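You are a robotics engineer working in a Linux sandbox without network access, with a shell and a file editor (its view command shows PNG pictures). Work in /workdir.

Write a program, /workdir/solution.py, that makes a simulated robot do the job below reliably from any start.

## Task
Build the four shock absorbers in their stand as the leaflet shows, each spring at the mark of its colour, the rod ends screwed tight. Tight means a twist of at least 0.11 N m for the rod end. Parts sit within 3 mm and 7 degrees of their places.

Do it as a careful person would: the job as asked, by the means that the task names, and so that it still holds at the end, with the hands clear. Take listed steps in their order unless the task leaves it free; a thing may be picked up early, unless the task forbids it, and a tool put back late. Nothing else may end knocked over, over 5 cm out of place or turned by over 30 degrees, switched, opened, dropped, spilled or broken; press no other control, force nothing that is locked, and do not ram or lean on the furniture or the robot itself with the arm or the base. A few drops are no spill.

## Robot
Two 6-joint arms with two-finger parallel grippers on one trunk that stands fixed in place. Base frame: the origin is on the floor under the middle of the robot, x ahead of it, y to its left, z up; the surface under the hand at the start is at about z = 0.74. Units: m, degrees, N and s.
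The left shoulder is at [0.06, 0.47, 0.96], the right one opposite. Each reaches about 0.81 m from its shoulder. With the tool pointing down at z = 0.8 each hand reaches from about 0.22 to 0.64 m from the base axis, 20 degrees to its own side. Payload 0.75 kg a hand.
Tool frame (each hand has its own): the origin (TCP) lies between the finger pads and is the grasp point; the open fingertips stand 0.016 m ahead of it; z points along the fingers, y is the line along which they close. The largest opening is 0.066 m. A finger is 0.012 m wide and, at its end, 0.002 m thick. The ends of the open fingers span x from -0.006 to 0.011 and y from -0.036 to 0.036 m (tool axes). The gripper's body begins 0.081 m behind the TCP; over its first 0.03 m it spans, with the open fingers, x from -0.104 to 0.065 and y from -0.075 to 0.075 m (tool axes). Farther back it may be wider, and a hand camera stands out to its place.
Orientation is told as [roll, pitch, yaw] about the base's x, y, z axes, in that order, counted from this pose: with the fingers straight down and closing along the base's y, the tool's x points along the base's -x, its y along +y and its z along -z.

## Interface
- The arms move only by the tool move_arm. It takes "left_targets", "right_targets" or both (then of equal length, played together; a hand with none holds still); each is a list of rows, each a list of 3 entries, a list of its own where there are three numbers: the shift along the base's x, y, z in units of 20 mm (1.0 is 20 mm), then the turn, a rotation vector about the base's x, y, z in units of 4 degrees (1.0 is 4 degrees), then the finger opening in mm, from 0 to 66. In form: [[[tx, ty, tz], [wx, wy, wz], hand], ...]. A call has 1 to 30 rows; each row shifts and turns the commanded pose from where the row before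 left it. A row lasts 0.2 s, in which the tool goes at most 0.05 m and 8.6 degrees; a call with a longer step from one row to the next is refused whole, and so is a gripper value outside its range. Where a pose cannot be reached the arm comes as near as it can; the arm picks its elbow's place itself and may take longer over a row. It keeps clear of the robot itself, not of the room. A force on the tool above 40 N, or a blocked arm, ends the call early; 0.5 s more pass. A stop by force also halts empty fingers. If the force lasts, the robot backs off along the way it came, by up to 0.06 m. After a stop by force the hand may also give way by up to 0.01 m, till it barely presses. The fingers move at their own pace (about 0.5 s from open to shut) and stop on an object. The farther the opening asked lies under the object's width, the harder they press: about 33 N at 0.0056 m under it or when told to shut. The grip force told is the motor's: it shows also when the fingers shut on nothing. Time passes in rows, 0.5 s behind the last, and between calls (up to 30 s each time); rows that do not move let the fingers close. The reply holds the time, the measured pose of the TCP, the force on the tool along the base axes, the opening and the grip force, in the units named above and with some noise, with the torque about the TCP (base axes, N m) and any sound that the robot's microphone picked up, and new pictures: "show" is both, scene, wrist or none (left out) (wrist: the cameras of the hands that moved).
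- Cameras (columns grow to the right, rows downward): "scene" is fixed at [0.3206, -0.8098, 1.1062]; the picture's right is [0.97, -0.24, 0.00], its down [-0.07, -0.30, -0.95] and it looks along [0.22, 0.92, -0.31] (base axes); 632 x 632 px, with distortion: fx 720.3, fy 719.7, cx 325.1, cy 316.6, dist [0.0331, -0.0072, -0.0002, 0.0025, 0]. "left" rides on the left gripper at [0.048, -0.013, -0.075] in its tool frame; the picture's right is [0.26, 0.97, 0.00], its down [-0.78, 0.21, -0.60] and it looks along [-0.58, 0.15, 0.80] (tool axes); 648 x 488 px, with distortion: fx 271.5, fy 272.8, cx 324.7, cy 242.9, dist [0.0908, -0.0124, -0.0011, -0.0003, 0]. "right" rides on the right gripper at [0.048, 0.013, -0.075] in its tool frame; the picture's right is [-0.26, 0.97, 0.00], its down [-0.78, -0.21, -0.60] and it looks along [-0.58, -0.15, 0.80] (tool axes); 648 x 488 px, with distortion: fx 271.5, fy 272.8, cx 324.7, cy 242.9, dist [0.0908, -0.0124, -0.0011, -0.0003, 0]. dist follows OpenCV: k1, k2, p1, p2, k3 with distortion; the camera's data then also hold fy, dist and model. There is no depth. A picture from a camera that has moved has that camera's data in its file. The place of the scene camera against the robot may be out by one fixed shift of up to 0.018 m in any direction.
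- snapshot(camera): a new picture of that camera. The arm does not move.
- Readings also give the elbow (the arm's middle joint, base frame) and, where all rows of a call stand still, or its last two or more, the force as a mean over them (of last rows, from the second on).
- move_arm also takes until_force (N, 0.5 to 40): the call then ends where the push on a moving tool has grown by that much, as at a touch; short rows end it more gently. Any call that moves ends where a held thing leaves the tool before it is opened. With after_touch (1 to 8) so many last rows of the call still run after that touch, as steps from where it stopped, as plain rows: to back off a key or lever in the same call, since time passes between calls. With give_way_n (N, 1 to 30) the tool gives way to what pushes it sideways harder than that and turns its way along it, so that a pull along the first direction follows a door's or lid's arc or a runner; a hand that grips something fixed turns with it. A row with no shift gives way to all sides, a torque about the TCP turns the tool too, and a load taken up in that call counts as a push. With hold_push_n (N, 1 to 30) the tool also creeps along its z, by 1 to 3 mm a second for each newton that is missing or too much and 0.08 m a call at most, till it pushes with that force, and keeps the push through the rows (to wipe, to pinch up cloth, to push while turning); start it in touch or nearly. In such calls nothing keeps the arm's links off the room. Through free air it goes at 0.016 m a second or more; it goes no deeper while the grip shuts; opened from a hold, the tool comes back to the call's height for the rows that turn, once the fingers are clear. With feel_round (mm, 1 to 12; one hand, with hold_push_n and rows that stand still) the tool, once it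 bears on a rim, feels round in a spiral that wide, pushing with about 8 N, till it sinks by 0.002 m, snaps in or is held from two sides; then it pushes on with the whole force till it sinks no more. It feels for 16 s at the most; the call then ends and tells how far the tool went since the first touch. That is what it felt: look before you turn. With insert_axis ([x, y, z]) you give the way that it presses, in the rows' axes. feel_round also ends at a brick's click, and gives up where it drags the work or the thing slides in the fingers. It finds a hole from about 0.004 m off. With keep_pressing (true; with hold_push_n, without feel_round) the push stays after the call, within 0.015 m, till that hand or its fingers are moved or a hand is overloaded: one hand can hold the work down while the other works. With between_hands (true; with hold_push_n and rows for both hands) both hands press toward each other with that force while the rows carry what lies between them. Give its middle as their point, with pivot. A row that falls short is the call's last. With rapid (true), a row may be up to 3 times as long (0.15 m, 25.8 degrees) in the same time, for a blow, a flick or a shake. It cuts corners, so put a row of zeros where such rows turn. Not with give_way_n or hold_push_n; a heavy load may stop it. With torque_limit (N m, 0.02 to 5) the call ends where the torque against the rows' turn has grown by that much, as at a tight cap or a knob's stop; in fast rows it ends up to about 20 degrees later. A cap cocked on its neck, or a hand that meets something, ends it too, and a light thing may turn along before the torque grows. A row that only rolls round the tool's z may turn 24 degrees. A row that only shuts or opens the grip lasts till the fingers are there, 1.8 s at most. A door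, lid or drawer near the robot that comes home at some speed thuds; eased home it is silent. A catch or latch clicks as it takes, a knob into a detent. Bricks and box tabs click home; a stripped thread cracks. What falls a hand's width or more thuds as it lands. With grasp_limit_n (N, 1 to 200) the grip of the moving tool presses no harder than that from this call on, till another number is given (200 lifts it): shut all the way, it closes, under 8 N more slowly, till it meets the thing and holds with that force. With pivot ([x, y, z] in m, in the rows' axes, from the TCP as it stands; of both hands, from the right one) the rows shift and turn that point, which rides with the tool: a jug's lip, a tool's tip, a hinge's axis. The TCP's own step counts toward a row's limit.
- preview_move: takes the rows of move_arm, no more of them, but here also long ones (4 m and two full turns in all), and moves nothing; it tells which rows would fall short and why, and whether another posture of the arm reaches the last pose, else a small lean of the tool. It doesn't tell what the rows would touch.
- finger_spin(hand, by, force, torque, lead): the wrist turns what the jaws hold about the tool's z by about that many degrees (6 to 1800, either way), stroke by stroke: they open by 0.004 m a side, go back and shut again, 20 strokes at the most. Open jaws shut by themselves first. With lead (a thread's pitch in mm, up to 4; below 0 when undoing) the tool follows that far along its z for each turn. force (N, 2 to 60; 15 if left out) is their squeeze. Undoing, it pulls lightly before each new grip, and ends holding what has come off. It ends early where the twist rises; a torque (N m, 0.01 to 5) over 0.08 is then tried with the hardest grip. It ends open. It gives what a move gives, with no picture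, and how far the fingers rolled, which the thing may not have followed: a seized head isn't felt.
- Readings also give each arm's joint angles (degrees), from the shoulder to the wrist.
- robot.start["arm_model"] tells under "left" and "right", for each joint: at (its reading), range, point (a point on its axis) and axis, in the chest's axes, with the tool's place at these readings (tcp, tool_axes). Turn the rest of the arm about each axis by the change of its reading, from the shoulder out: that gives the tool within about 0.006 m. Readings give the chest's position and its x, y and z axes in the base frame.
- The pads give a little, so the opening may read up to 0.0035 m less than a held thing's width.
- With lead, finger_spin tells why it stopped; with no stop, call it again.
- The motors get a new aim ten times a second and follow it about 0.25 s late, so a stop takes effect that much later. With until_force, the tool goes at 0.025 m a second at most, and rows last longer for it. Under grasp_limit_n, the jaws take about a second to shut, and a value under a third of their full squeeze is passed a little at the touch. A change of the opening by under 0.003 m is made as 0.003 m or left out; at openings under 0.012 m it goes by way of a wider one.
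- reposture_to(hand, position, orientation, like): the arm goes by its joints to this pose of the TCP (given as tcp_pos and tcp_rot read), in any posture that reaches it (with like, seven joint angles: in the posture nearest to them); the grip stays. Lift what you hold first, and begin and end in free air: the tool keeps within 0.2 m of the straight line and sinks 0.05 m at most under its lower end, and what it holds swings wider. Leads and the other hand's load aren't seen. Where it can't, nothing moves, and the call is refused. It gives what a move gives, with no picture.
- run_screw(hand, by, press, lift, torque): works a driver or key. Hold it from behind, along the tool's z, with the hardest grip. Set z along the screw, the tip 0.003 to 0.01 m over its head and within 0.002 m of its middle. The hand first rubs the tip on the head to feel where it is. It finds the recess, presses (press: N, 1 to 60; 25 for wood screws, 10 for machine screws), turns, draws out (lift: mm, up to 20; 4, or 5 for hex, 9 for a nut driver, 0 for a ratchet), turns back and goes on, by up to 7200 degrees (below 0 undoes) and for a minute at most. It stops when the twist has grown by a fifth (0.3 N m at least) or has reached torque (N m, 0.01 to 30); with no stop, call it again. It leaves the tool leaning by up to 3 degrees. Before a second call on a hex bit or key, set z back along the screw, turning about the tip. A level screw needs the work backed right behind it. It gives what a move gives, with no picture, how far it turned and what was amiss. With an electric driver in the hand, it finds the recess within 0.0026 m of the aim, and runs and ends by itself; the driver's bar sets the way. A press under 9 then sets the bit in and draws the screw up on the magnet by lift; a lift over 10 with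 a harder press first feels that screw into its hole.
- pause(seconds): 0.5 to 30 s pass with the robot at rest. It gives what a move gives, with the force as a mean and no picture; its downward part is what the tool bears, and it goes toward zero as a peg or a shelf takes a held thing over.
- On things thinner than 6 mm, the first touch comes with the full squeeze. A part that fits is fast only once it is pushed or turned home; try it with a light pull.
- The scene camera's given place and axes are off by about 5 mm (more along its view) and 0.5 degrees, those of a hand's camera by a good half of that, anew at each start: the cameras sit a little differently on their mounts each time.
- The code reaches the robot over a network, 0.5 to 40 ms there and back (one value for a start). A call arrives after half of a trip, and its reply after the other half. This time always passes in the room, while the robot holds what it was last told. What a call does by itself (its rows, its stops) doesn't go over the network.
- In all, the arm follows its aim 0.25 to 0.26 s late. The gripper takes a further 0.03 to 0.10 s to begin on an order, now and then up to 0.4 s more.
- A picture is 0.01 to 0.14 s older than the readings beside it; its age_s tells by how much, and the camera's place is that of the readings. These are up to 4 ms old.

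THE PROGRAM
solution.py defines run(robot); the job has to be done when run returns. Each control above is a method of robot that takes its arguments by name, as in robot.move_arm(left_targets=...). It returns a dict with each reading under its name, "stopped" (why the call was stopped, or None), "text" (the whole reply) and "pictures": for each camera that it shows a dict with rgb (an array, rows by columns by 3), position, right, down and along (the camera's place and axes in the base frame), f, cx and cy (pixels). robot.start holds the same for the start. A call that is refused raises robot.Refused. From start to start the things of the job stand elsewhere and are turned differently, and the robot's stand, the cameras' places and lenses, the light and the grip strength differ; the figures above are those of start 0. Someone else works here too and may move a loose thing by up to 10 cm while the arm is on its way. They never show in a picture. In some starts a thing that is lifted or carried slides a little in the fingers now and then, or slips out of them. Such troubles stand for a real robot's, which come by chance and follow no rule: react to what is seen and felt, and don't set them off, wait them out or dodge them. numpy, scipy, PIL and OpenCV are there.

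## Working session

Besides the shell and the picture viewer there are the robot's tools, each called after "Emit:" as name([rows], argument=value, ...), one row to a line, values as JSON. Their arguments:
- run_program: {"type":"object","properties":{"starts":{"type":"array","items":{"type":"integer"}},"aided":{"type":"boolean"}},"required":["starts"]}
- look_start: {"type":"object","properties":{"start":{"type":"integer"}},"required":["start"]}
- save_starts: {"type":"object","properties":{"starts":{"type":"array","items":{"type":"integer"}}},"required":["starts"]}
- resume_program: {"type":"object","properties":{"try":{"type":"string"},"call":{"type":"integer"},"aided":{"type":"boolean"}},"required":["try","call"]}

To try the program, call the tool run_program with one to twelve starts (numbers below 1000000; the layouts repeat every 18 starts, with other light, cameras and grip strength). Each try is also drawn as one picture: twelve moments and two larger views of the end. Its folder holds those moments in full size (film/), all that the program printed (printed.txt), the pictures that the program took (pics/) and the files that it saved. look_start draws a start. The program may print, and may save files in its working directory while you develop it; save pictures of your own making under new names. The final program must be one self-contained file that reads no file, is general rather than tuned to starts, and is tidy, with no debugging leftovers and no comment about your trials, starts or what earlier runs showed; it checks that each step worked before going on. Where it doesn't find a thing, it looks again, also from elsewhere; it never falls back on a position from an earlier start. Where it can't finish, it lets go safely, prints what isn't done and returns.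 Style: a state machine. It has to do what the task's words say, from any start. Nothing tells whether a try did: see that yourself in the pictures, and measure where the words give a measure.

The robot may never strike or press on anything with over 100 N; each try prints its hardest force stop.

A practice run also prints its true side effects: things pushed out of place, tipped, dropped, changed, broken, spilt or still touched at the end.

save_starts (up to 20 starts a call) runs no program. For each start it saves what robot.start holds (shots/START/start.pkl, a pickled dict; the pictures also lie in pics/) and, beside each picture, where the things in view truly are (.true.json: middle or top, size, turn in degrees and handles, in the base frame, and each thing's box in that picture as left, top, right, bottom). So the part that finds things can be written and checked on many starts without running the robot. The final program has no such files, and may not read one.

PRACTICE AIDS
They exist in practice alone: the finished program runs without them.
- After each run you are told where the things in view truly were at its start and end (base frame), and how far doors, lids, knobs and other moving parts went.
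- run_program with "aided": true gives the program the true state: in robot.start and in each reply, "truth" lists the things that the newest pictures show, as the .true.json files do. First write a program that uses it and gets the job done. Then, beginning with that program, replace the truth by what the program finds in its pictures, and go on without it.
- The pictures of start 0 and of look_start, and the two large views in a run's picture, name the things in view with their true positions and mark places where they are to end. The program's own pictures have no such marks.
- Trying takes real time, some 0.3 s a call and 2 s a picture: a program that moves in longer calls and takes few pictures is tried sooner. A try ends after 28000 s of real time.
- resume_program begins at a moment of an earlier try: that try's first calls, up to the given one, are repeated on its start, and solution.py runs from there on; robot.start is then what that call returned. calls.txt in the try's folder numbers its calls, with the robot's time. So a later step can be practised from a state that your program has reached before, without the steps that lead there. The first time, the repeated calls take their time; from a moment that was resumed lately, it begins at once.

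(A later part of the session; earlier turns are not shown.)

```bash
cd /workdir; cat src/00*.py src/10*.py src/30*.py
```

```text
"""Build four shock absorbers in their stand.

Lengths are in mm, angles in degrees, poses are 4 x 4 matrices. The world frame sits on the board under
the middle of the stand: z up, y along the row of slots toward the red mark.
"""
import collections
import copy
import enum
import itertools

import cv2
import numpy as np
from scipy.spatial import ConvexHull
from scipy.spatial.transform import Rotation

cv2.setNumThreads(1)
UP = np.array([0.0, 0.0, 1.0])


# ---------------------------------------------------------------- geometry

def spin(axis, degrees):
    """Turn about the x, y or z axis (0, 1, 2); takes arrays of angles too."""
    angle = np.radians(np.asarray(degrees, float))
    pose = np.tile(np.eye(4), angle.shape + (1, 1))
    i, j = (axis + 1) % 3, (axis + 2) % 3
    pose[..., i, i] = pose[..., j, j] = np.cos(angle)
    pose[..., j, i] = np.sin(angle)
    pose[..., i, j] = -np.sin(angle)
    return pose


def rx(degrees):
    return spin(0, degrees)


def ry(degrees):
    return spin(1, degrees)


def rz(degrees):
    return spin(2, degrees)


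def shift(x, y, z):
    pose = np.eye(4)
    pose[:3, 3] = x, y, z
    return pose


def raised(pose, height):
    return shift(0, 0, height) @ pose


def inverse(pose):
    return np.linalg.inv(pose)


def carry(pose, points):
    """Points of a frame, given in that frame's parent."""
    return np.asarray(points, float) @ np.swapaxes(pose[..., :3, :3], -1, -2) + (
        pose[..., None, :3, 3] if pose.ndim > 2 else pose[:3, 3])


def twist(vector):
    """Pose from a shift and a rotation vector."""
    pose = shift(*vector[:3])
    pose[:3, :3] = cv2.Rodrigues(np.radians(np.asarray(vector[3:], float)))[0]
    return pose


def untwist(pose):
    turn = Rotation.from_matrix(pose[..., :3, :3].reshape(-1, 3, 3)).as_rotvec(degrees=True)
    return np.concatenate([pose[..., :3, 3], turn.reshape(pose.shape[:-2] + (3,))], -1)


def nudged(pose, vector):
    """The pose shifted, and turned about its own origin, along its parent's axes."""
    moved = twist(np.r_[0, 0, 0, vector[3:]]) @ pose
    moved[:3, 3] = pose[:3, 3] + vector[:3]
    return moved


def gap(start, end):
    """The vector that nudges one pose into the other."""
    vector = untwist(end @ inverse(start))
    vector[..., :3] = end[..., :3, 3] - start[..., :3, 3]
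    return vector


def length(vector):
    return np.linalg.norm(vector, axis=-1)


def unit(vector):
    return vector / np.maximum(length(vector), 1e-12)[..., None]


def angle_between(a, b):
    return np.degrees(np.arccos(np.clip((unit(a) * unit(b)).sum(-1), -1, 1)))


def box_corners(xs, ys, zs):
    return np.array(list(itertools.product(xs, ys, zs)), float)


def ring_points(radius, z, count):
    angle = np.arange(count) * 2 * np.pi / count
    return np.c_[radius * np.cos(angle), radius * np.sin(angle), np.full(count, float(z))]


class Solid:
    """A convex body, kept as the planes of its faces."""

    def __init__(self, corners, planes=None):
        self.corners = np.asarray(corners, float)
        self.planes = np.unique(ConvexHull(corners).equations.round(6), axis=0) if planes is None else planes

    def at(self, pose):
        return Solid(carry(pose, self.corners), self.planes @ inverse(pose))

    def distance(self, points):
        """Distance from the nearest face's plane; negative inside."""
        return (points @ self.planes[:, :3].T + self.planes[:, 3]).max(-1)

    def hides(self, eye, points, margin):
        """Which lines of sight pass through the body grown by the margin."""
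        room = margin - (self.planes[:, :3] @ eye + self.planes[:, 3])
        rate = (points - eye) @ self.planes[:, :3].T
        reach = room / np.where(abs(rate) < 1e-9, 1e-9, rate)
        enter = np.where(rate < 0, reach, 0).max(-1)
        leave = np.where(rate >= 0, reach, 1).min(-1)
        return np.maximum(enter, 0) < np.minimum(leave, 1)


def box(xs, ys, zs):
    return Solid(box_corners(xs, ys, zs))


def drum(radius, low, high, sides=16):
    return Solid(np.vstack([ring_points(radius, low, sides), ring_points(radius, high, sides)]))


# ---------------------------------------------------------------- arms

SHOULDER = (60.0, 470.0, 960.0)
ELBOW = (59.5, 0.0, 300.0)
FOREARM, HAND = 300.0, 199.7
JOINT_LOW = np.array([-170.0, -95, 30, -168, 10, -170])
JOINT_HIGH = np.array([170.0, 67.5, 170, 168, 120, 170])
COMMAND_LOW = np.array([-174.0, -103, 16, -174, 3, -174])
COMMAND_HIGH = np.array([174.0, 69.5, 177, 174, 125, 174])
SAG = np.array([0, 1.25, 1.1, 6.0, 7.0, 0])
FRICTION = np.array([0.12, 0.8, 0.46, 0.2, 0.26, 0.15])
RUN_UP = np.array([0.3, 0.9, 0.5, 0.45, 0.45, 0.4])
ROW_SHIFT, ROW_TURN, CALL_ROWS = 45.0, 8.0, 30
WIDEST = 66.0
NOMINAL_MOUNT = np.array([[-0.2560, -0.7756, -0.5770, 48.3], [0.9667, -0.2055, -0.1527, 12.8],
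                          [-0.0005, -0.5969, 0.8023, -74.7], [0, 0, 0, 1]])
FINGER_TIP = 15.9
PAD_POINT = (4.0, 0.0, 12.0)
FINGER_BLADE = Solid([(-0.7, 0, FINGER_TIP), (9.5, 0, FINGER_TIP), (-0.7, 2, FINGER_TIP), (9.5, 2, FINGER_TIP),
                      (15.4, 2.5, -15), (15.4, 15.1, -15), (-13, 15, -15), (-28, 6, -58), (-28, 24, -58),
                      (24, 5, -58), (24, 24, -58)])
FINGER_KNUCKLE = drum(10.5, 6.3, 28.5, 12).at(shift(16.2, 0, -48) @ rx(-90))
FINGER_ROOT = box((-20, 20), (12, 45), (-62, -54))
MIRROR = np.diag([1.0, -1, 1, 1])
HAND_BODY = [box((-32, 30), (-75, 75), (-100, -60)), box((28, 66), (-25, 25), (-97, -75)),
             Solid([(x, y, z) for x, z in ((-100, -98), (-110, -120), (-65, -139), (-30, -135), (-30, -115))
                    for y in (-25, 25)]), box((-36, 36), (-38, 38), (-225, -100))]
TRUNK_EDGE = np.array([174.0, 840.0])


def finger_solids(opening):
    return [solid.at(side @ shift(0, opening / 2, 0))
            for side in (np.eye(4), MIRROR) for solid in (FINGER_BLADE, FINGER_KNUCKLE, FINGER_ROOT)]


HAND_POINTS = np.vstack([(solid.corners[:, None] + solid.corners).reshape(-1, 3) / 2 for solid in HAND_BODY]
                        + [solid.corners for solid in finger_solids(WIDEST)[::3]])
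HAND_POINTS = np.unique(HAND_POINTS, axis=0)


def finger_outline(opening):
    half = Outline.join([
        Outline.line((-0.72, 0.08, FINGER_TIP), (-20.8, 5.55, -40), 26, (-1, -1, 0), LIGHTER),
        Outline.line((0.5, 0.08, FINGER_TIP), (8.5, 0.08, FINGER_TIP), 7, (0, -1, 0.5), LIGHTER),
        Outline.line((9.5, 0.58, FINGER_TIP), (15.4, 15.1, -15), 18, (1, 0.5, 1), LIGHTER)]).at(shift(0, opening / 2, 0))
    return Outline.join([half, half.at(MIRROR)])


def links(sign, joints):
    """Frames of the shoulder, the elbow, the wrist and the tool in the base frame."""
    q = np.moveaxis(np.asarray(joints, float), -1, 0)
    shoulder = shift(SHOULDER[0], -sign * SHOULDER[1], SHOULDER[2]) @ rz(sign * q[0]) @ ry(q[1])
    elbow = shoulder @ shift(*ELBOW) @ ry(q[2])
    wrist = elbow @ shift(0, 0, FOREARM) @ rz(sign * q[3]) @ ry(q[4])
    return shoulder, elbow, wrist, wrist @ rz(sign * q[5]) @ shift(0, 0, HAND)


def joints_for(sign, tool):
    """Joint angles, elbow up and wrist bent forward, for tool poses in the base frame; NaN out of reach."""
    wrist = tool[..., :3, 3] - HAND * tool[..., :3, 2] - [SHOULDER[0], -sign * SHOULDER[1], SHOULDER[2]]
    upper, crank = np.hypot(ELBOW[0], ELBOW[2]), np.arctan2(ELBOW[0], ELBOW[2])
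    cosine = (length(wrist) ** 2 - upper ** 2 - FOREARM ** 2) / (2 * upper * FOREARM)
    bend = np.arccos(np.where(abs(cosine) <= 1, cosine, np.nan))
    waist = np.degrees(np.arctan2(wrist[..., 1], wrist[..., 0]))
    lift = np.degrees(np.arctan2(length(wrist[..., :2]), wrist[..., 2]) - crank
                      - np.arctan2(FOREARM * np.sin(bend), upper + FOREARM * cosine))
    elbow = np.degrees(bend + crank)
    rest = ry(-lift - elbow) @ rz(-waist) @ tool
    return np.stack([sign * waist, lift, elbow, sign * np.degrees(np.arctan2(rest[..., 1, 2], rest[..., 0, 2])),
                     np.degrees(np.arccos(np.clip(rest[..., 2, 2], -1, 1))),
                     sign * np.degrees(np.arctan2(rest[..., 2, 1], -rest[..., 2, 0]))], -1)


def weight_levers(sign, joints):
    """Lever of the arm's own weight on each joint, in m of the hand's weight."""
    shoulder, elbow, wrist, tool = links(sign, joints)
    s, e, w = shoulder[..., :3, 3], elbow[..., :3, 3], wrist[..., :3, 3]
    hand, fore, upper = w + 90 * tool[..., :3, 2], (e + w) / 2, (s + e) / 2

    def lever(point, origin, axis):
        return (np.cross(point - origin, -UP) * axis).sum(-1) / 1000

    pitch = shoulder[..., :3, 1]
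    none = np.zeros(s.shape[:-1])
    return np.stack([none, lever(hand, s, pitch) + 0.9 * lever(fore, s, pitch) + 0.8 * lever(upper, s, pitch),
                     lever(hand, e, pitch) + 0.9 * lever(fore, e, pitch), sign * lever(hand, w, elbow[..., :3, 2]),
                     lever(hand, w, wrist[..., :3, 1]), none], -1)


def hanging(heading, tilt, roll=0):
    """Tool orientation with the fingers tilted from straight down toward the heading."""
    return rz(heading) @ ry(180 - np.asarray(tilt)) @ rz(roll)


class Calibration:
    """Where the tool truly is for given joint readings, learnt from the camera's views of the stand.

    The unknowns are the joints' offsets, their give under the arm's weight, the base's place and the tool's.
    """
    DOUBT = np.array([1.5, 1.5, 1.5, 4, 4, 3] + [0.01, 1.5, 1.5, 4, 4, 0.01]
                     + [40, 40, 3, 0.15, 0.15, 1.5] + [1.5, 1.5, 2.5, 0.3, 0.3, 0.3])

    def __init__(self, sign, base):
        self.sign, self.base = sign, base
        self.values = np.zeros(len(self.DOUBT))
        self.sightings = []

    @property
    def shoulder(self):
        return (twist(self.values[12:18]) @ self.base @ links(self.sign, np.zeros(6))[0])[:3, 3]

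    def tool(self, joints, values=None):
        values = self.values if values is None else values
        true = joints + values[:6] + values[6:12] * weight_levers(self.sign, joints)
        return twist(values[12:18]) @ self.base @ links(self.sign, true)[3] @ twist(values[18:])

    def joints(self, tool):
        values = self.values
        true = joints_for(self.sign, inverse(twist(values[12:18]) @ self.base) @ tool @ inverse(twist(values[18:])))
        read = true - values[:6]
        for _ in range(2):
            read = true - values[:6] - values[6:12] * weight_levers(self.sign, read)
        return read

    def learn(self, joints, tool, spread):
        """Add a measured tool pose; sightings from postures like this one count the most."""
        self.sightings = self.sightings[:8] + self.sightings[8:][-30:] + [(joints, tool, spread)]
        postures, tools, spreads = (np.array(column) for column in zip(*self.sightings))
        far = 1 - np.exp(-length((postures - joints) * [1, 1, 1, 0.4, 0.4, 0.4]) / 25)
        slack = (0.15 + 0.55 * far)[:, None] * [1, 1, 1, 0.3, 0.3, 0.3]
        whiten = np.linalg.inv(np.linalg.cholesky(spreads + slack[:, None] ** 2 * np.eye(6)))

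        def misses(values):
            return (whiten @ gap(self.tool(postures, values), tools)[..., None])[..., 0]

        for step in range(3 if len(postures) < 8 else 1):
            miss = misses(self.values)
            trust = np.repeat(1 / (1 + (length(miss) / 6) ** 2), 6) if len(postures) > 3 else np.ones(miss.size)
            slopes = np.stack([(miss - misses(self.values + 0.01 * e)).ravel() / 0.01
                               for e in np.eye(len(self.values))], 1)
            weight = slopes.T @ (slopes * trust[:, None]) + np.diag(self.DOUBT ** -2.0)
            self.values = self.values + np.linalg.solve(
                weight, slopes.T @ (miss.ravel() * trust) - self.values / self.DOUBT ** 2)


class Blocked(Exception):
    """The robot ended a move early."""


class Arm:
    """One arm, moved in the world frame with the lag of its joints made good."""

    def __init__(self, robot, name, base):
        self.robot, self.name = robot, name
        self.sign = 1 if name == "right" else -1
        self.model = Calibration(self.sign, base)
        self.mount = NOMINAL_MOUNT if self.sign > 0 else MIRROR @ NOMINAL_MOUNT @ np.diag([-1.0, 1, 1, 1])
        self.trim = np.zeros((2, 6))
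        self.asked = WIDEST
        self.wood = None
        self.read(robot.start)
        self.command = self.joints.copy()

    def read(self, reply):
        self.reply = reply
        pose = shift(*np.array(reply[self.name + "_tcp_pos"]) * 1000)
        pose[:3, :3] = Rotation.from_euler("xyz", reply[self.name + "_tcp_rot"], degrees=True).as_matrix()
        self.joints = joints_for(self.sign, pose @ ry(180))
        if np.isnan(self.joints).any():
            self.joints = np.delete(reply[self.name + "_joint angles"], 2)
        self.opening = reply[self.name + "_grip_width"] * 1000

    @property
    def tool(self):
        return self.model.tool(self.joints)

    def can_reach(self, joints):
        return ((joints > JOINT_LOW) & (joints < JOINT_HIGH)).all(-1)

    def trunk_room(self, joints):
        """Room to spare between the hand and the robot's own cross bar."""
        points = carry(links(self.sign, joints)[3], HAND_POINTS)
        return length(np.maximum(points[..., ::2] - TRUNK_EDGE, 0)).min(-1) - 14

    def reposture(self, joints):
        """Go by the robot's own planner, after which the commanded pose is known exactly."""
        pose = links(self.sign, joints)[3] @ ry(180)
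        angles = Rotation.from_matrix(pose[:3, :3]).as_euler("xyz", degrees=True)
        self.read(self.robot.reposture_to(hand=self.name, position=(pose[:3, 3] / 1000).tolist(),
                                          orientation=angles.tolist(), like=np.insert(joints, 2, 0).tolist()))
        self.command = np.array(joints, float)

    def lag(self, joints, way):
        """How far the command has to lead a joint that is moving the given way."""
        return way * FRICTION - SAG * weight_levers(self.sign, joints) + np.where(way > 0, *self.trim)

    def follow(self, path, rest=0, picture=False, gain=0.4, **options):
        """Lead the joints along a path, one row to each of its points."""
        commands, reached, lead = [self.command], self.joints.copy(), self.command - self.joints
        way = np.zeros(6)
        for joints in path:
            moving = abs(joints - reached) > 0.02
            way = np.where(moving, np.sign(joints - reached), way)
            reached = np.where(moving, joints, reached)
            commands.append(reached + np.where(way == 0, lead, self.lag(reached, way)))
        commands[1:] = np.clip(commands[1:], COMMAND_LOW, COMMAND_HIGH)
        self.play(np.array(commands), rest, picture, **options)
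        surprise = (self.command - self.joints - self.lag(self.joints, way)) * abs(way)
        surprise /= max(1.0, abs(surprise).max() / 0.8)
        self.trim = np.clip(self.trim + gain * surprise * np.where([way > 0, way < 0], 1, 0.6), -1.5, 1.5)

    def play(self, commands, rest, picture=False, **options):
        """Send commanded joint angles as rows, split where a row would be too long."""
        poses = links(self.sign, commands)[3]
        steps = gap(poses[:-1], poses[1:]) if len(poses) > 1 else np.zeros((0, 6))
        rows = []
        for step in steps:
            pieces = int(max(length(step[:3]) / 49.5, length(step[3:]) / 8.5)) + 1
            rows += [[(step[:3] / pieces / 20).tolist(), (step[3:] / pieces / 4).tolist(), self.asked]] * pieces
        rows += [[[0, 0, 0], [0, 0, 0], self.asked]] * rest
        self.command = commands[-1]
        if len(steps):
            options.setdefault("give_way_n", 30)
        self.send(rows, picture, **options)

    def send(self, rows, picture=False, **options):
        for first in range(0, len(rows), CALL_ROWS):
            if picture and first + CALL_ROWS >= len(rows):
                options["show"] = "wrist"
            self.read(self.robot.move_arm(**{self.name + "_targets": rows[first:first + CALL_ROWS]}, **options))
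            if self.reply["stopped"]:
                self.command = self.joints + self.lag(self.joints, np.ones(6)) - FRICTION
                raise Blocked(self.reply["stopped"])
            if self.name + " hand out of reach" in self.reply["text"]:
                self.command = self.joints + self.lag(self.joints, np.ones(6)) - FRICTION
                raise Blocked("out of reach")

    def paced(self, path, fastest=1.0):
        """A finely divided joint path resampled to rows that start and end gently."""
        poses = links(self.sign, path)[3]
        steps = gap(poses[:-1], poses[1:])
        cost = np.maximum.reduce([length(steps[:, :3]) / ROW_SHIFT, length(steps[:, 3:]) / ROW_TURN,
                                  abs(np.diff(path, axis=0)).max(1) / 12]) / fastest
        clock = np.r_[0, np.cumsum(cost + 1e-9)]
        rows = np.r_[0.45, np.ones(max(int(np.ceil(clock[-1] - 1.2)), 0)), 0.55, 0.2]
        ticks = np.cumsum(rows) / rows.sum() * clock[-1]
        return np.stack([np.interp(ticks, clock, column) for column in path.T], 1)

    def straight(self, goal, start=None):
        """Joint path that takes the tool straight to a pose."""
        start = self.tool if start is None else start
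        vector = gap(start, goal)
        count = int(max(length(vector[:3]) / 5, length(vector[3:]) / 2)) + 2
        return self.model.joints(np.array([nudged(start, vector * t) for t in np.linspace(0, 1, count)]))

    def slide(self, goal, speed=15.0, **options):
        """Move the tool straight to a pose, by about so many mm a row."""
        path = self.straight(goal)
        if np.isnan(path).any():
            raise Blocked("out of reach")
        self.follow(self.paced(path, speed / ROW_SHIFT), **options)

    def land(self, goal, point=(0, 0, 0), tolerance=0.4, tries=5):
        """Put a point of the tool where it is in the goal pose; says whether that worked.

        Every try ends with each joint moving as it will in a descent, so that its friction repeats itself.
        """
        joints = self.model.joints(goal)
        way = np.where(self.model.joints(raised(goal, -5)) > joints, 1.0, -1.0)
        if np.isnan(joints).any():
            raise Blocked("out of reach")
        for attempt in range(tries):
            self.follow([joints - way * RUN_UP * share for share in (1, 1, 0.4, 0.1, 0)], rest=1, gain=0.7 if attempt else 0.9)
            error = carry(self.tool, point) - carry(goal, point)
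            if length(error[:2]) < tolerance * (1 + 0.15 * attempt) and abs(error[2]) < 1.2 + 0.3 * attempt:
                return True
        return False

    def sink(self, depth, speed=2.0, **options):
        """Go straight down with the joints' lag left as it is; gives how far the tool really went."""
        start = self.tool
        rows = int(np.ceil(abs(depth) / speed))
        path = self.model.joints(np.array([raised(start, -step) for step in np.linspace(0, depth, rows + 1)]))
        if np.isnan(path).any():
            raise Blocked("out of reach")
        self.play(np.clip(self.command + path - path[0], COMMAND_LOW, COMMAND_HIGH), 1, **options)
        return start[2, 3] - self.tool[2, 3]

    def descend(self, goal, rise, point=PAD_POINT):
        """Come straight down on a pose from so far above it, and stay there."""
        self.slide(raised(goal, rise + 2), 12)
        self.land(raised(goal, rise), point, 0.5)
        for _ in range(3):
            left = self.tool[2, 3] - goal[2, 3]
            if left < 0.7 or self.sink(left, 3) < 0.2 * left:
                break
        self.relax()

    def relax(self):
        """Put the command in the middle of the joints' friction, so that the arm does not creep."""
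        self.play(np.array([self.command, self.joints + (self.lag(self.joints, 1) + self.lag(self.joints, -1)) / 2]), 0)

    def roll(self, degrees, step=23.0, rest=0, **options):
        """Turn the last joint alone, clockwise as the tool looks."""
        count = int(abs(degrees) / step) + 1
        turn = links(self.sign, self.command)[3][:3, 2] * degrees / count / 4
        self.command = self.command + np.r_[np.zeros(5), self.sign * degrees]
        self.send([[[0, 0, 0], turn.tolist(), self.asked]] * count + [[[0, 0, 0], [0, 0, 0], self.asked]] * rest,
                  give_way_n=30, **options)

    def grip(self, opening, force=None, picture=False):
        self.asked = float(np.clip(opening, 0, WIDEST))
        options = {"grasp_limit_n": force} if force else {}
        self.play(self.command[None], 1, picture, **options)

    def view(self, picture=None):
        """The hand camera's picture that came with the last reply, or a new one."""
        picture = picture or (self.reply.get("pictures") or {}).get(self.name)
        if picture is None:
            self.play(self.command[None], 1, True)
            picture = self.reply["pictures"][self.name]
        tool = self.tool
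        return View(picture, tool @ self.mount, [solid.at(tool) for solid in finger_solids(self.opening)])

    def find_mount(self, view):
        """Measure where the camera sits on the hand by the outline of the open fingers."""
        outline = finger_outline(self.opening)
        own = View({"rgb": view.rgb, "f": view.focal[0], "fy": view.focal[1], "cx": view.centre[0],
                    "cy": view.centre[1], "dist": view.lens}, self.mount)
        own.rgb = 60 * np.log(view.rgb + 20)

        def visible(pose):
            placed = outline.at(pose @ shift(*-self.mount[:3, 3]))
            return placed[own.shows(placed.points)]

        fit = fit_outline(own, visible, Fit(shift(*self.mount[:3, 3]), [4, 4, 4, 0.3, 0.3, 0.3]), (24, 20, 12, 6, 3), 8)
        own.rgb = view.rgb
        fit = fit_outline(own, visible, Fit(fit.pose, [2, 2, 2, 0.3, 0.3, 0.3]), (2, 2))
        if fit.found > 50:
            self.mount = inverse(fit.pose @ shift(*-self.mount[:3, 3])) @ self.mount
        return fit.found > 50

cat: 'src/00*.py': No such file or directory
```

```bash
cd /workdir; cat src/75*.py src/80*.py
```

```text
# ---------------------------------------------------------------- screwing

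EYE_HEIGHT = 18.0
EYE_IN_TOOL = (0.0, 0.0, 12.5)
THREAD_PITCH, THREAD_ANGLE = 0.7, 2150.0
FREE_ANGLE, MOST_ANGLE = 1650.0, 3300.0
FORK, LIGHT_PINCH, FIRM_PINCH = 21.0, 4.5, 2.5
WRIST_STIFFNESS = 0.18
TIGHT = 0.21


def least_tilt(arm, eye):
    """The tool's pose with its axis through a rod end's eye, as upright as the arm's reach allows."""
    toward = eye - arm.model.shoulder
    tilts = np.arange(0, 41)
    tools = shift(*eye) @ hanging(np.degrees(np.arctan2(toward[1], toward[0])), tilts) @ shift(*-np.array(EYE_IN_TOOL))
    elbows = arm.model.joints(raised(tools, 12))[:, 2]
    return tools[np.argmax((elbows > np.where(tilts < 8, 34, 27)) | (tilts == tilts[-1]))]


def forked(arm, eye, hole):
    """The posture in which the jaws close on the flats of an eye whose hole points the given way."""
    posture = arm.model.joints(least_tilt(arm, eye))
    postures = np.c_[np.tile(posture[:5], (180, 1)), np.arange(-90.0, 90)]
    return postures[np.argmax(abs(unit(arm.model.tool(postures)[:, :2, 1]) @ hole[:2]))]


class Screwing:
    """Turns a rod end down in half turns of the last joint, and feels its twist by that joint's lag."""

    def __init__(self, arm, posture, turned):
        self.arm, self.posture, self.turned = arm, posture, turned
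        self.free_lags = [0.6]

    @property
    def angle(self):
        return self.arm.sign * self.arm.command[5]

    @property
    def lag(self):
        return self.angle - self.arm.sign * self.arm.joints[5]

    @property
    def twist(self):
        return WRIST_STIFFNESS * (self.lag - np.median(self.free_lags))

    def turn(self, degrees):
        self.arm.roll(degrees, rest=2)
        self.turned += degrees

    def pinch(self, opening):
        """Shut on the eye; says whether the jaws lie on its flats."""
        self.arm.grip(opening, 200)
        return opening + 0.5 < self.arm.opening < 8.8

    def return_stroke(self):
        """Let go, follow the thread down, steer against the arm's creep, and roll back."""
        arm = self.arm
        arm.grip(FORK)
        sunk = THREAD_PITCH * min(self.turned, THREAD_ANGLE) / 360
        error = arm.model.joints(raised(arm.model.tool(self.posture), -sunk)) - arm.joints
        arm.play(np.array([arm.command, arm.command + np.r_[np.clip(0.7 * error[:5], -0.4, 0.4), 0]]), 0)
        arm.roll(-180)

    def stroke(self):
        """Turn on to the end of the half turn; says whether the rod end has come tight."""
        if self.turned + 90 - self.angle < FREE_ANGLE:
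            self.turn(90 - self.angle)
            if self.twist < 0.1:
                self.free_lags.append(self.lag)
            return False
        firm = 0
        while self.angle < (150 if self.twist > 0.06 else 89):
            self.turn(4 if self.twist > 0.06 else 15)
            firm = firm + 1 if self.twist > TIGHT - 0.06 else 0
            if firm > 1 and self.twist > TIGHT:
                return True
        return False


# ---------------------------------------------------------------- the job

STAND_GUESS = (465.0, 35.0, BOARD_HEIGHT)
CALIBRATION_VIEWS = ((30, 10, 0, 270), (65, 35, -30, 230), (10, 40, 30, 200), (40, 25, 60, 220), (45, 20, -70, 200))
STACK_TOPS = (0, 68, 68, 100, 107, 133)
FIT_OFFSETS = np.vstack([np.zeros(3), ring_points(2.0, 0, 6)[[0, 3, 1, 4, 2, 5]], carry(rz(30), ring_points(3.5, 0, 6))])
NEARBY = 150.0
PATIENCE = 8


class State(enum.Enum):
    CALIBRATE = enum.auto()
    SURVEY = enum.auto()
    CHOOSE = enum.auto()
    APPROACH = enum.auto()
    PICK = enum.auto()
    CARRY = enum.auto()
    SET_DOWN = enum.auto()
    FIT = enum.auto()
    CHECK = enum.auto()
    SCREW = enum.auto()
    RECOVER = enum.auto()
    FINISH = enum.auto()
    DONE = enum.auto()


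class Builder:
    """The state machine. Each state is the method of its name, and returns the next state."""

    def __init__(self, robot):
        self.robot = robot
        self.arms = [Arm(robot, name, shift(*-np.array(STAND_GUESS))) for name in ("left", "right")]
        self.loose = []
        self.stacks = {slot: [] for slot in SLOTS}
        self.turned = dict.fromkeys(SLOTS, 0.0)
        self.tight = set()
        self.abandoned = {}
        self.setbacks = collections.Counter()
        self.regrasps = collections.Counter()
        self.slot = SLOTS[0]
        self.move = self.held = self.anchor = self.focus = None
        self.tidied = []

    # ------------------------------------------------------------ what is known

    @property
    def built(self):
        return [part for stack in self.stacks.values() for part in stack]

    @property
    def open_slots(self):
        return [slot for slot in SLOTS if slot not in self.tight and slot not in self.abandoned]

    @property
    def task(self):
        return self.slot, len(self.stacks[self.slot])

    @property
    def stack_solids(self):
        return [drum(13, 0, STACK_TOPS[len(stack)]).at(shift(0, slot, 0)) for slot, stack in self.stacks.items() if stack]

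    def obstacles(self, but=None):
        return np.vstack([FIXED_BALLS] + [part.balls for part in self.loose + self.built if part is not but])

    def lacking(self, parts):
        """How many parts of each kind and paint the job still needs beyond these."""
        needed = [(kind, paint_for(kind, slot)) for slot in self.open_slots for kind in KINDS[len(self.stacks[slot]):]]
        return collections.Counter(needed) - collections.Counter((part.kind, part.paint) for part in parts)

    def setback(self, reason):
        """Count a failed step; a shock absorber that fails too often at one step is left as it is."""
        self.setbacks[self.task] += 1
        if self.setbacks[self.task] > PATIENCE:
            self.abandoned[self.slot] = reason

    # ------------------------------------------------------------ moving and looking

    def travel(self, arm, goal, **options):
        """Take an arm to a posture, with the other one parked out of its way."""
        for other in self.arms:
            if other is not arm and goal is not PARKED and abs(other.joints - PARKED).max() > 5:
                self.travel(other, PARKED)
        self.arm = arm
        balls, load = self.obstacles(), self.held.balls if self.held else NO_BALLS
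        up, down = climb(arm, arm.joints, balls, load), climb(arm, goal, balls, load)[::-1]
        if length(gap(arm.tool, arm.model.tool(goal))) < 25:
            up, down = up[:1], down[-1:]
        over = route(arm, up[-1], down[0], balls, load)
        if over is None:
            raise Blocked("no clear way")
        legs = [arm.paced(path, pace) for path, pace in ((up, 0.6), (over, 1), (down, 0.6)) if len(path) > 1]
        arm.follow(np.vstack(legs), **options)

    def look(self, arm):
        """The hand camera's view, with the camera's pose taken from the stand where that shows."""
        view = arm.view()
        others = self.stack_solids + ([self.held.solid.at(arm.tool)] if self.held else [])
        over_stand = STAND_PLATE.distance(arm.tool[:3, 3] * [1, 1, 0]) < 5
        sight_stand(arm, view, Fit(np.eye(4), [2, 2, 1.5, 0.6, 0.6, 0.6]), (6, 4, 2.5, 2), 30 if over_stand else 160, others)
        return view

    def look_from(self, arm, posture):
        self.travel(arm, posture, rest=2, picture=True)
        return self.look(arm)

    def paint(self, arm, view):
        return Painting(view, arm.wood, SCENERY + self.stack_solids)

    def measure_held(self, view):
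        """Bring the held part's pose in the hand up to date; says whether it is still there."""
        if self.arm.opening < max(self.held.kind.width - 8, 3):
            return False
        fit, slid = fit_held(view, self.arm.mount, self.held.at(self.anchor))
        if slid:
            self.anchor = fit.pose
        if fit.share > 0.35:
            self.held = self.held.at(fit.pose)
        return True

    def release(self):
        """Open the fingers and rise clear of the part."""
        arm, width = self.arm, self.held.kind.width
        arm.relax()
        roomy = clearance(arm.tool, width + 16, self.obstacles(), tip_allowance=AMPLE) > 2
        arm.grip(width + (16 if roomy else RELEASE_GAP))
        self.held = None
        arm.slide(raised(arm.tool, self.move.stop.rises[-1] + 8), 8, rest=1, picture=True)

    def press_down(self, level):
        """Lower the held part in small steps till it bears or its foot is under the level; gives the foot's height."""
        arm, behind = self.arm, 0.0
        while True:
            height = carry(arm.tool, self.held.pose[:3, 3])[2]
            if behind > 4 or height < level:
                return height
            step = 5.0 if height - level > 12 and behind < 2 else 2.5
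            behind = 0.9 * behind + step - arm.sink(step)

    def lose_part(self, place):
        self.held, self.focus = None, place
        self.setback("the part was lost")
        return State.SURVEY

    # ------------------------------------------------------------ states

    def calibrate(self):
        """Find the stand, and view it from several sides to learn each arm's errors."""
        for arm in self.arms:
            self.arm = arm
            arm.find_mount(arm.view())
            arm.reposture(PARKED)
        for arm in self.arms:
            colours = []
            for heading, tilt, roll, distance in CALIBRATION_VIEWS * 2:
                tool = hanging(arm.sign * heading, tilt, arm.sign * roll)
                tool[:3, 3] = -tool[:3, :3] @ (arm.mount[:3, 3] + distance * unit(np.array([-0.25, -0.1 * arm.sign, 1])))
                self.travel(arm, arm.model.joints(tool), rest=2, picture=True)
                view = arm.view()
                guess = Fit(np.eye(4), [8, 8, 8, 3, 3, 3]) if colours else Fit(
                    search_labels(view, 110, np.arange(-9, 10, 3))[1], [8, 8, 20, 6, 6, 3])
                if sight_stand(arm, view, guess, (10, 8, 6, 4, 2.5, 2), 100):
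                    colours.append(board_colours(view))
                if len(colours) == len(CALIBRATION_VIEWS):
                    break
            if len(colours) < 3:
                self.abandoned = dict.fromkeys(SLOTS, "the stand was not found")
                return State.FINISH
            arm.wood = np.median(np.vstack(colours), 0)
        return State.SURVEY

    def survey(self):
        """Look over the bench, first round the focus and then ever wider, till no part is lacking."""
        if self.focus is None:
            first = (CELLS[:, 1] > -440) & (CELLS[:, 1] < 340)
            self.loose = []
        else:
            first = length((CELLS - self.focus)[:, :2]) < NEARBY
            self.loose = [part for part in self.loose if length((part.middle - self.focus)[:2]) > NEARBY - 50]
        paintings, found, used, seen = [], [], set(), np.zeros(len(CELLS))
        for wanted, least in ((2 * first, 10), (1.5 + 1.5 * first, 8), (3.0 + first, 4)):
            for arm in self.arms:
                arm.asked = WIDEST
            views, more = plan_views(self.arms, wanted - seen, least, self.obstacles(), SCENERY + self.stack_solids, used)
            seen += more
            paintings += [self.paint(arm, self.look_from(arm, posture)) for arm, posture in views]
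            found = find_parts(paintings, self.loose + self.built)
            if not self.lacking(self.loose + [part for part in found if part.sureness > SURE - 0.04]):
                break
        for part in found:
            if self.lacking(self.loose)[part.kind, part.paint] or part.sureness > SURE + 0.05:
                self.loose.append(part)
        self.focus = None
        return State.CHOOSE

    def choose(self):
        """Take the leaflet's next step: each kind of part goes on all four before the next kind."""
        if not self.open_slots:
            return State.FINISH
        self.slot = min(self.open_slots, key=lambda slot: len(self.stacks[slot]) % len(KINDS))
        if len(self.stacks[self.slot]) == len(KINDS):
            return State.SCREW
        kind = KINDS[len(self.stacks[self.slot])]
        parts = [part for part in self.loose if part.kind is kind and part.paint == paint_for(kind, self.slot)]
        if not parts:
            self.setbacks[self.task] += PATIENCE // 2
            self.setback(f"no {kind.name} was found")
            return State.CHOOSE if self.slot in self.abandoned else State.SURVEY
        self.move = self.rescue() or next_move(self.arms, parts, self.slot, self.obstacles,
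                                               REGRASP * (1 + self.regrasps[self.task]))
        if np.isfinite(self.move.cost):
            return State.APPROACH
        self.move = self.unblock(parts)
        if self.move:
            return State.APPROACH
        self.focus = parts[0].middle
        self.setbacks[self.task] += 2
        self.setback(f"the {kind.name} could not be reached")
        return State.SURVEY

    def rescue(self):
        """A move for a part that the growing stacks would put out of reach, if there is one."""
        for part in self.loose:
            if any(length(part.middle - place) < 10 for place in self.tidied):
                continue
            self.tidied.append(part.middle)
            stage = KINDS.index(part.kind)
            later = np.vstack([FIXED_BALLS] + [other.balls for other in self.loose if KINDS.index(other.kind) > stage]
                              + [balls_at(shift(0, slot, kind.seat), kind.balls) for kind in KINDS[:stage + 1] for slot in SLOTS])
            ease = ease_of_taking(self.arms, part, later)
            if ease > 6 and ease > ease_of_taking(self.arms, part, self.obstacles(part)) + 4:
                move = move_aside(self.arms, part, self.obstacles)
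                if np.isfinite(move.cost):
                    return move
        return None

    def unblock(self, parts):
        """A move that takes away a loose part which keeps the hand from one of these parts."""
        for part in parts:
            for other in sorted(self.loose, key=lambda other: length(other.middle - part.middle))[1:6]:
                rest = np.vstack([FIXED_BALLS] + [one.balls for one in self.loose + self.built if one not in (part, other)])
                if ease_of_taking(self.arms, part, rest) < ease_of_taking(self.arms, part, self.obstacles(part)) - 1:
                    move = move_aside(self.arms, other, self.obstacles, np.r_[part.middle, 70])
                    if np.isfinite(move.cost):
                        self.setback("parts were in the way")
                        return move
        return None

    def approach(self):
        """Hover over the part, and aim the grasp by where the hand's camera sees it now."""
        for _ in range(3):
            move = self.move
            arm, part = move.arm, move.part
            arm.asked = move.opening
            view = self.look_from(arm, arm.model.joints(raised(move.grasp, HOVER)))
            seen = track(self.paint(arm, view), part)
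            if seen is None:
                self.focus = part.middle
                self.setback(f"the {part.kind.name} was not where it had been seen")
                return State.SURVEY
            self.loose[self.loose.index(part)] = seen
            self.move = best_move([arm], seen, move.stops, self.obstacles(seen), keep=move.grasp)
            if not np.isfinite(self.move.cost):
                self.setback(f"the {part.kind.name} could not be reached")
                return State.CHOOSE
            change = gap(move.grasp, self.move.grasp)
            if length(change[:3]) < 15 and length(change[3:]) < 17:
                return State.PICK
        self.setback(f"the {part.kind.name} could not be reached")
        return State.CHOOSE

    def pick(self):
        move, arm = self.move, self.arm
        part = move.part
        arm.asked = move.opening
        top = (part.balls @ [0, 0, 1, 1]).max()
        arm.descend(move.grasp, np.clip(top + 3 - carry(move.grasp, PAD)[:, 2].min(), 10, HOVER - 5))
        arm.grip(0, part.kind.squeeze)
        self.loose.remove(part)
        pose = inverse(arm.tool) @ move.grasp @ inverse(move.hold)
        self.anchor = clamped(pose, part.rest.contact)
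        self.held = Part(part.kind, part.paint, self.anchor)
        arm.slide(raised(arm.tool, HOVER), 8, rest=1, picture=True)
        return State.CARRY if self.measure_held(self.look(arm)) else self.lose_part(part.middle)

    def carry(self):
        """Take the held part above its stop, which is chosen anew by how the part lies in the hand."""
        arm, move = self.arm, self.move
        for _ in range(3):
            hold = inverse(self.held.pose)
            costs, choices = best_stops(arm, self.held.kind, hold[None], move.stops, self.obstacles(), move.goal @ move.hold)
            if not np.isfinite(costs[0]):
                move.stops = bench_stops(self.held.kind.rests, free_spots(self.obstacles(), BETWEEN_ARMS, 6), 0.0)
                continue
            move.hold, (move.stop, move.goal) = hold, choices[0]
            start = arm.tool[:3, 3]
            view = self.look_from(arm, arm.model.joints(raised(move.goal @ hold, move.stop.rises[-1])))
            if not self.measure_held(view):
                return self.lose_part((start + arm.tool[:3, 3]) / 2)
            change = gap(inverse(hold), self.held.pose)
            if length(change[:3]) < 5 and angle_between(hold[2, :3], self.held.pose[:3, 2]) < 6:
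                return State.SET_DOWN if move.stop.rest else State.FIT
        raise Blocked("the held part can't be brought to its place")

    def aim(self):
        """The tool's pose that puts the held part at the goal, as near as can be to the pose planned."""
        move = self.move
        tools = move.goal @ rz(np.arange(-180, 180) if self.held.kind is not DAMPER else [0]) @ inverse(self.held.pose)
        return tools[np.argmin(length(gap(move.goal @ move.hold, tools)[:, 3:]))]

    def set_down(self):
        arm, move, held = self.arm, self.move, self.held
        tool = self.aim()
        arm.slide(raised(tool, 10), 12)
        arm.land(raised(tool, 8), held.pose[:3, 3], 1.0)
        self.press_down(move.goal[2, 3] - 1.5)
        place = (arm.tool @ held.pose)[:3, 3]
        pose = tool @ held.pose
        self.release()
        self.loose.append(Part(held.kind, held.paint, shift(*(place - pose[:3, 3])[:2], 0) @ pose, move.stop.rest))
        self.regrasps[self.task] += 1
        return State.CHOOSE

    def fit(self):
        """Lower the held part onto its damper or into its slot; where it bears too early, lift it and try beside."""
        arm, kind = self.arm, self.held.kind
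        for offset in FIT_OFFSETS:
            tool = shift(*offset) @ self.aim()
            above = raised(tool, kind.entry + 4 - kind.seat)
            arm.slide(raised(above, 2), 8)
            arm.land(above, self.held.pose[:3, 3])
            height = self.press_down(kind.seat - (2 if kind is ROD_END else 0))
            if height < kind.seat + min((kind.entry - kind.seat) / 2, 3):
                self.stacks[self.slot].append(self.held.at(self.aim() @ self.held.pose))
                self.release()
                return State.CHECK
            arm.slide(raised(arm.tool, kind.entry + 6 - height), 4, rest=1, picture=True)
            if not self.measure_held(self.look(arm)):
                return self.lose_part(arm.tool[:3, 3])
        raise Blocked(f"the {kind.name} would not go on")

    def check(self):
        self.look(self.arm)
        return State.CHOOSE

    def screw(self):
        slot = self.slot
        rod_end = self.stacks[slot][-1]
        eye = np.array([0, slot, ROD_END.seat + EYE_HEIGHT])
        arm = min(self.arms, key=lambda arm: least_tilt(arm, eye)[2, 2])
        arm.asked = FORK
        for height in (40, 18):
            self.look_from(arm, forked(arm, eye + height * UP, rod_end.pose[:3, 0]))
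        posture = forked(arm, eye, rod_end.pose[:3, 0])
        arm.descend(arm.model.tool(posture), 10, EYE_IN_TOOL)
        screwing = Screwing(arm, posture, self.turned[slot])
        while screwing.turned < MOST_ANGLE:
            if not screwing.pinch(LIGHT_PINCH if screwing.turned + 180 < FREE_ANGLE else FIRM_PINCH):
                break
            if screwing.stroke():
                self.tight.add(slot)
                break
            screwing.return_stroke()
        self.turned[slot] = screwing.turned
        arm.grip(FORK)
        arm.slide(raised(arm.tool, 15), 5)
        self.look_from(arm, np.r_[forked(arm, eye + 30 * UP, rod_end.pose[:3, 0])[:5], arm.joints[5]])
        if slot not in self.tight:
            self.setback("the rod end did not come tight")
        return State.CHOOSE

    def recover(self):
        """After a move was cut short: rise, and have the robot take a posture that is known exactly."""
        arm = self.arm
        if self.held and arm.opening < max(self.held.kind.width - 8, 3):
            self.held, self.focus = None, arm.tool[:3, 3]
        up = arm.straight(raised(arm.tool, max(150 - arm.tool[2, 3], 10)))
        up = up[np.logical_and.accumulate(np.isfinite(up).all(1))]
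        if len(up) > 1:
            arm.follow(arm.paced(up, 0.3), gain=0)
        self.travel(arm, PARKED, gain=0)
        arm.reposture(PARKED)
        if self.held:
            return State.CARRY
        return State.CHOOSE if self.focus is None else State.SURVEY

    def finish(self):
        for arm in self.arms:
            self.travel(arm, PARKED)
        for number, slot in enumerate(SLOTS, 1):
            if slot not in self.tight:
                print(f"Shock absorber {number} is not finished: {self.abandoned.get(slot)}.")
        return State.DONE

    def step(self, state):
        try:
            return getattr(self, state.name.lower())()
        except (Blocked, self.robot.Refused) as trouble:
            self.setback(str(trouble))
            if sum(self.setbacks.values()) > 5 * PATIENCE:
                return State.DONE
            return State.RECOVER


def run(robot):
    builder, state = Builder(robot), State.CALIBRATE
    while state is not State.DONE:
        state = builder.step(state)
```

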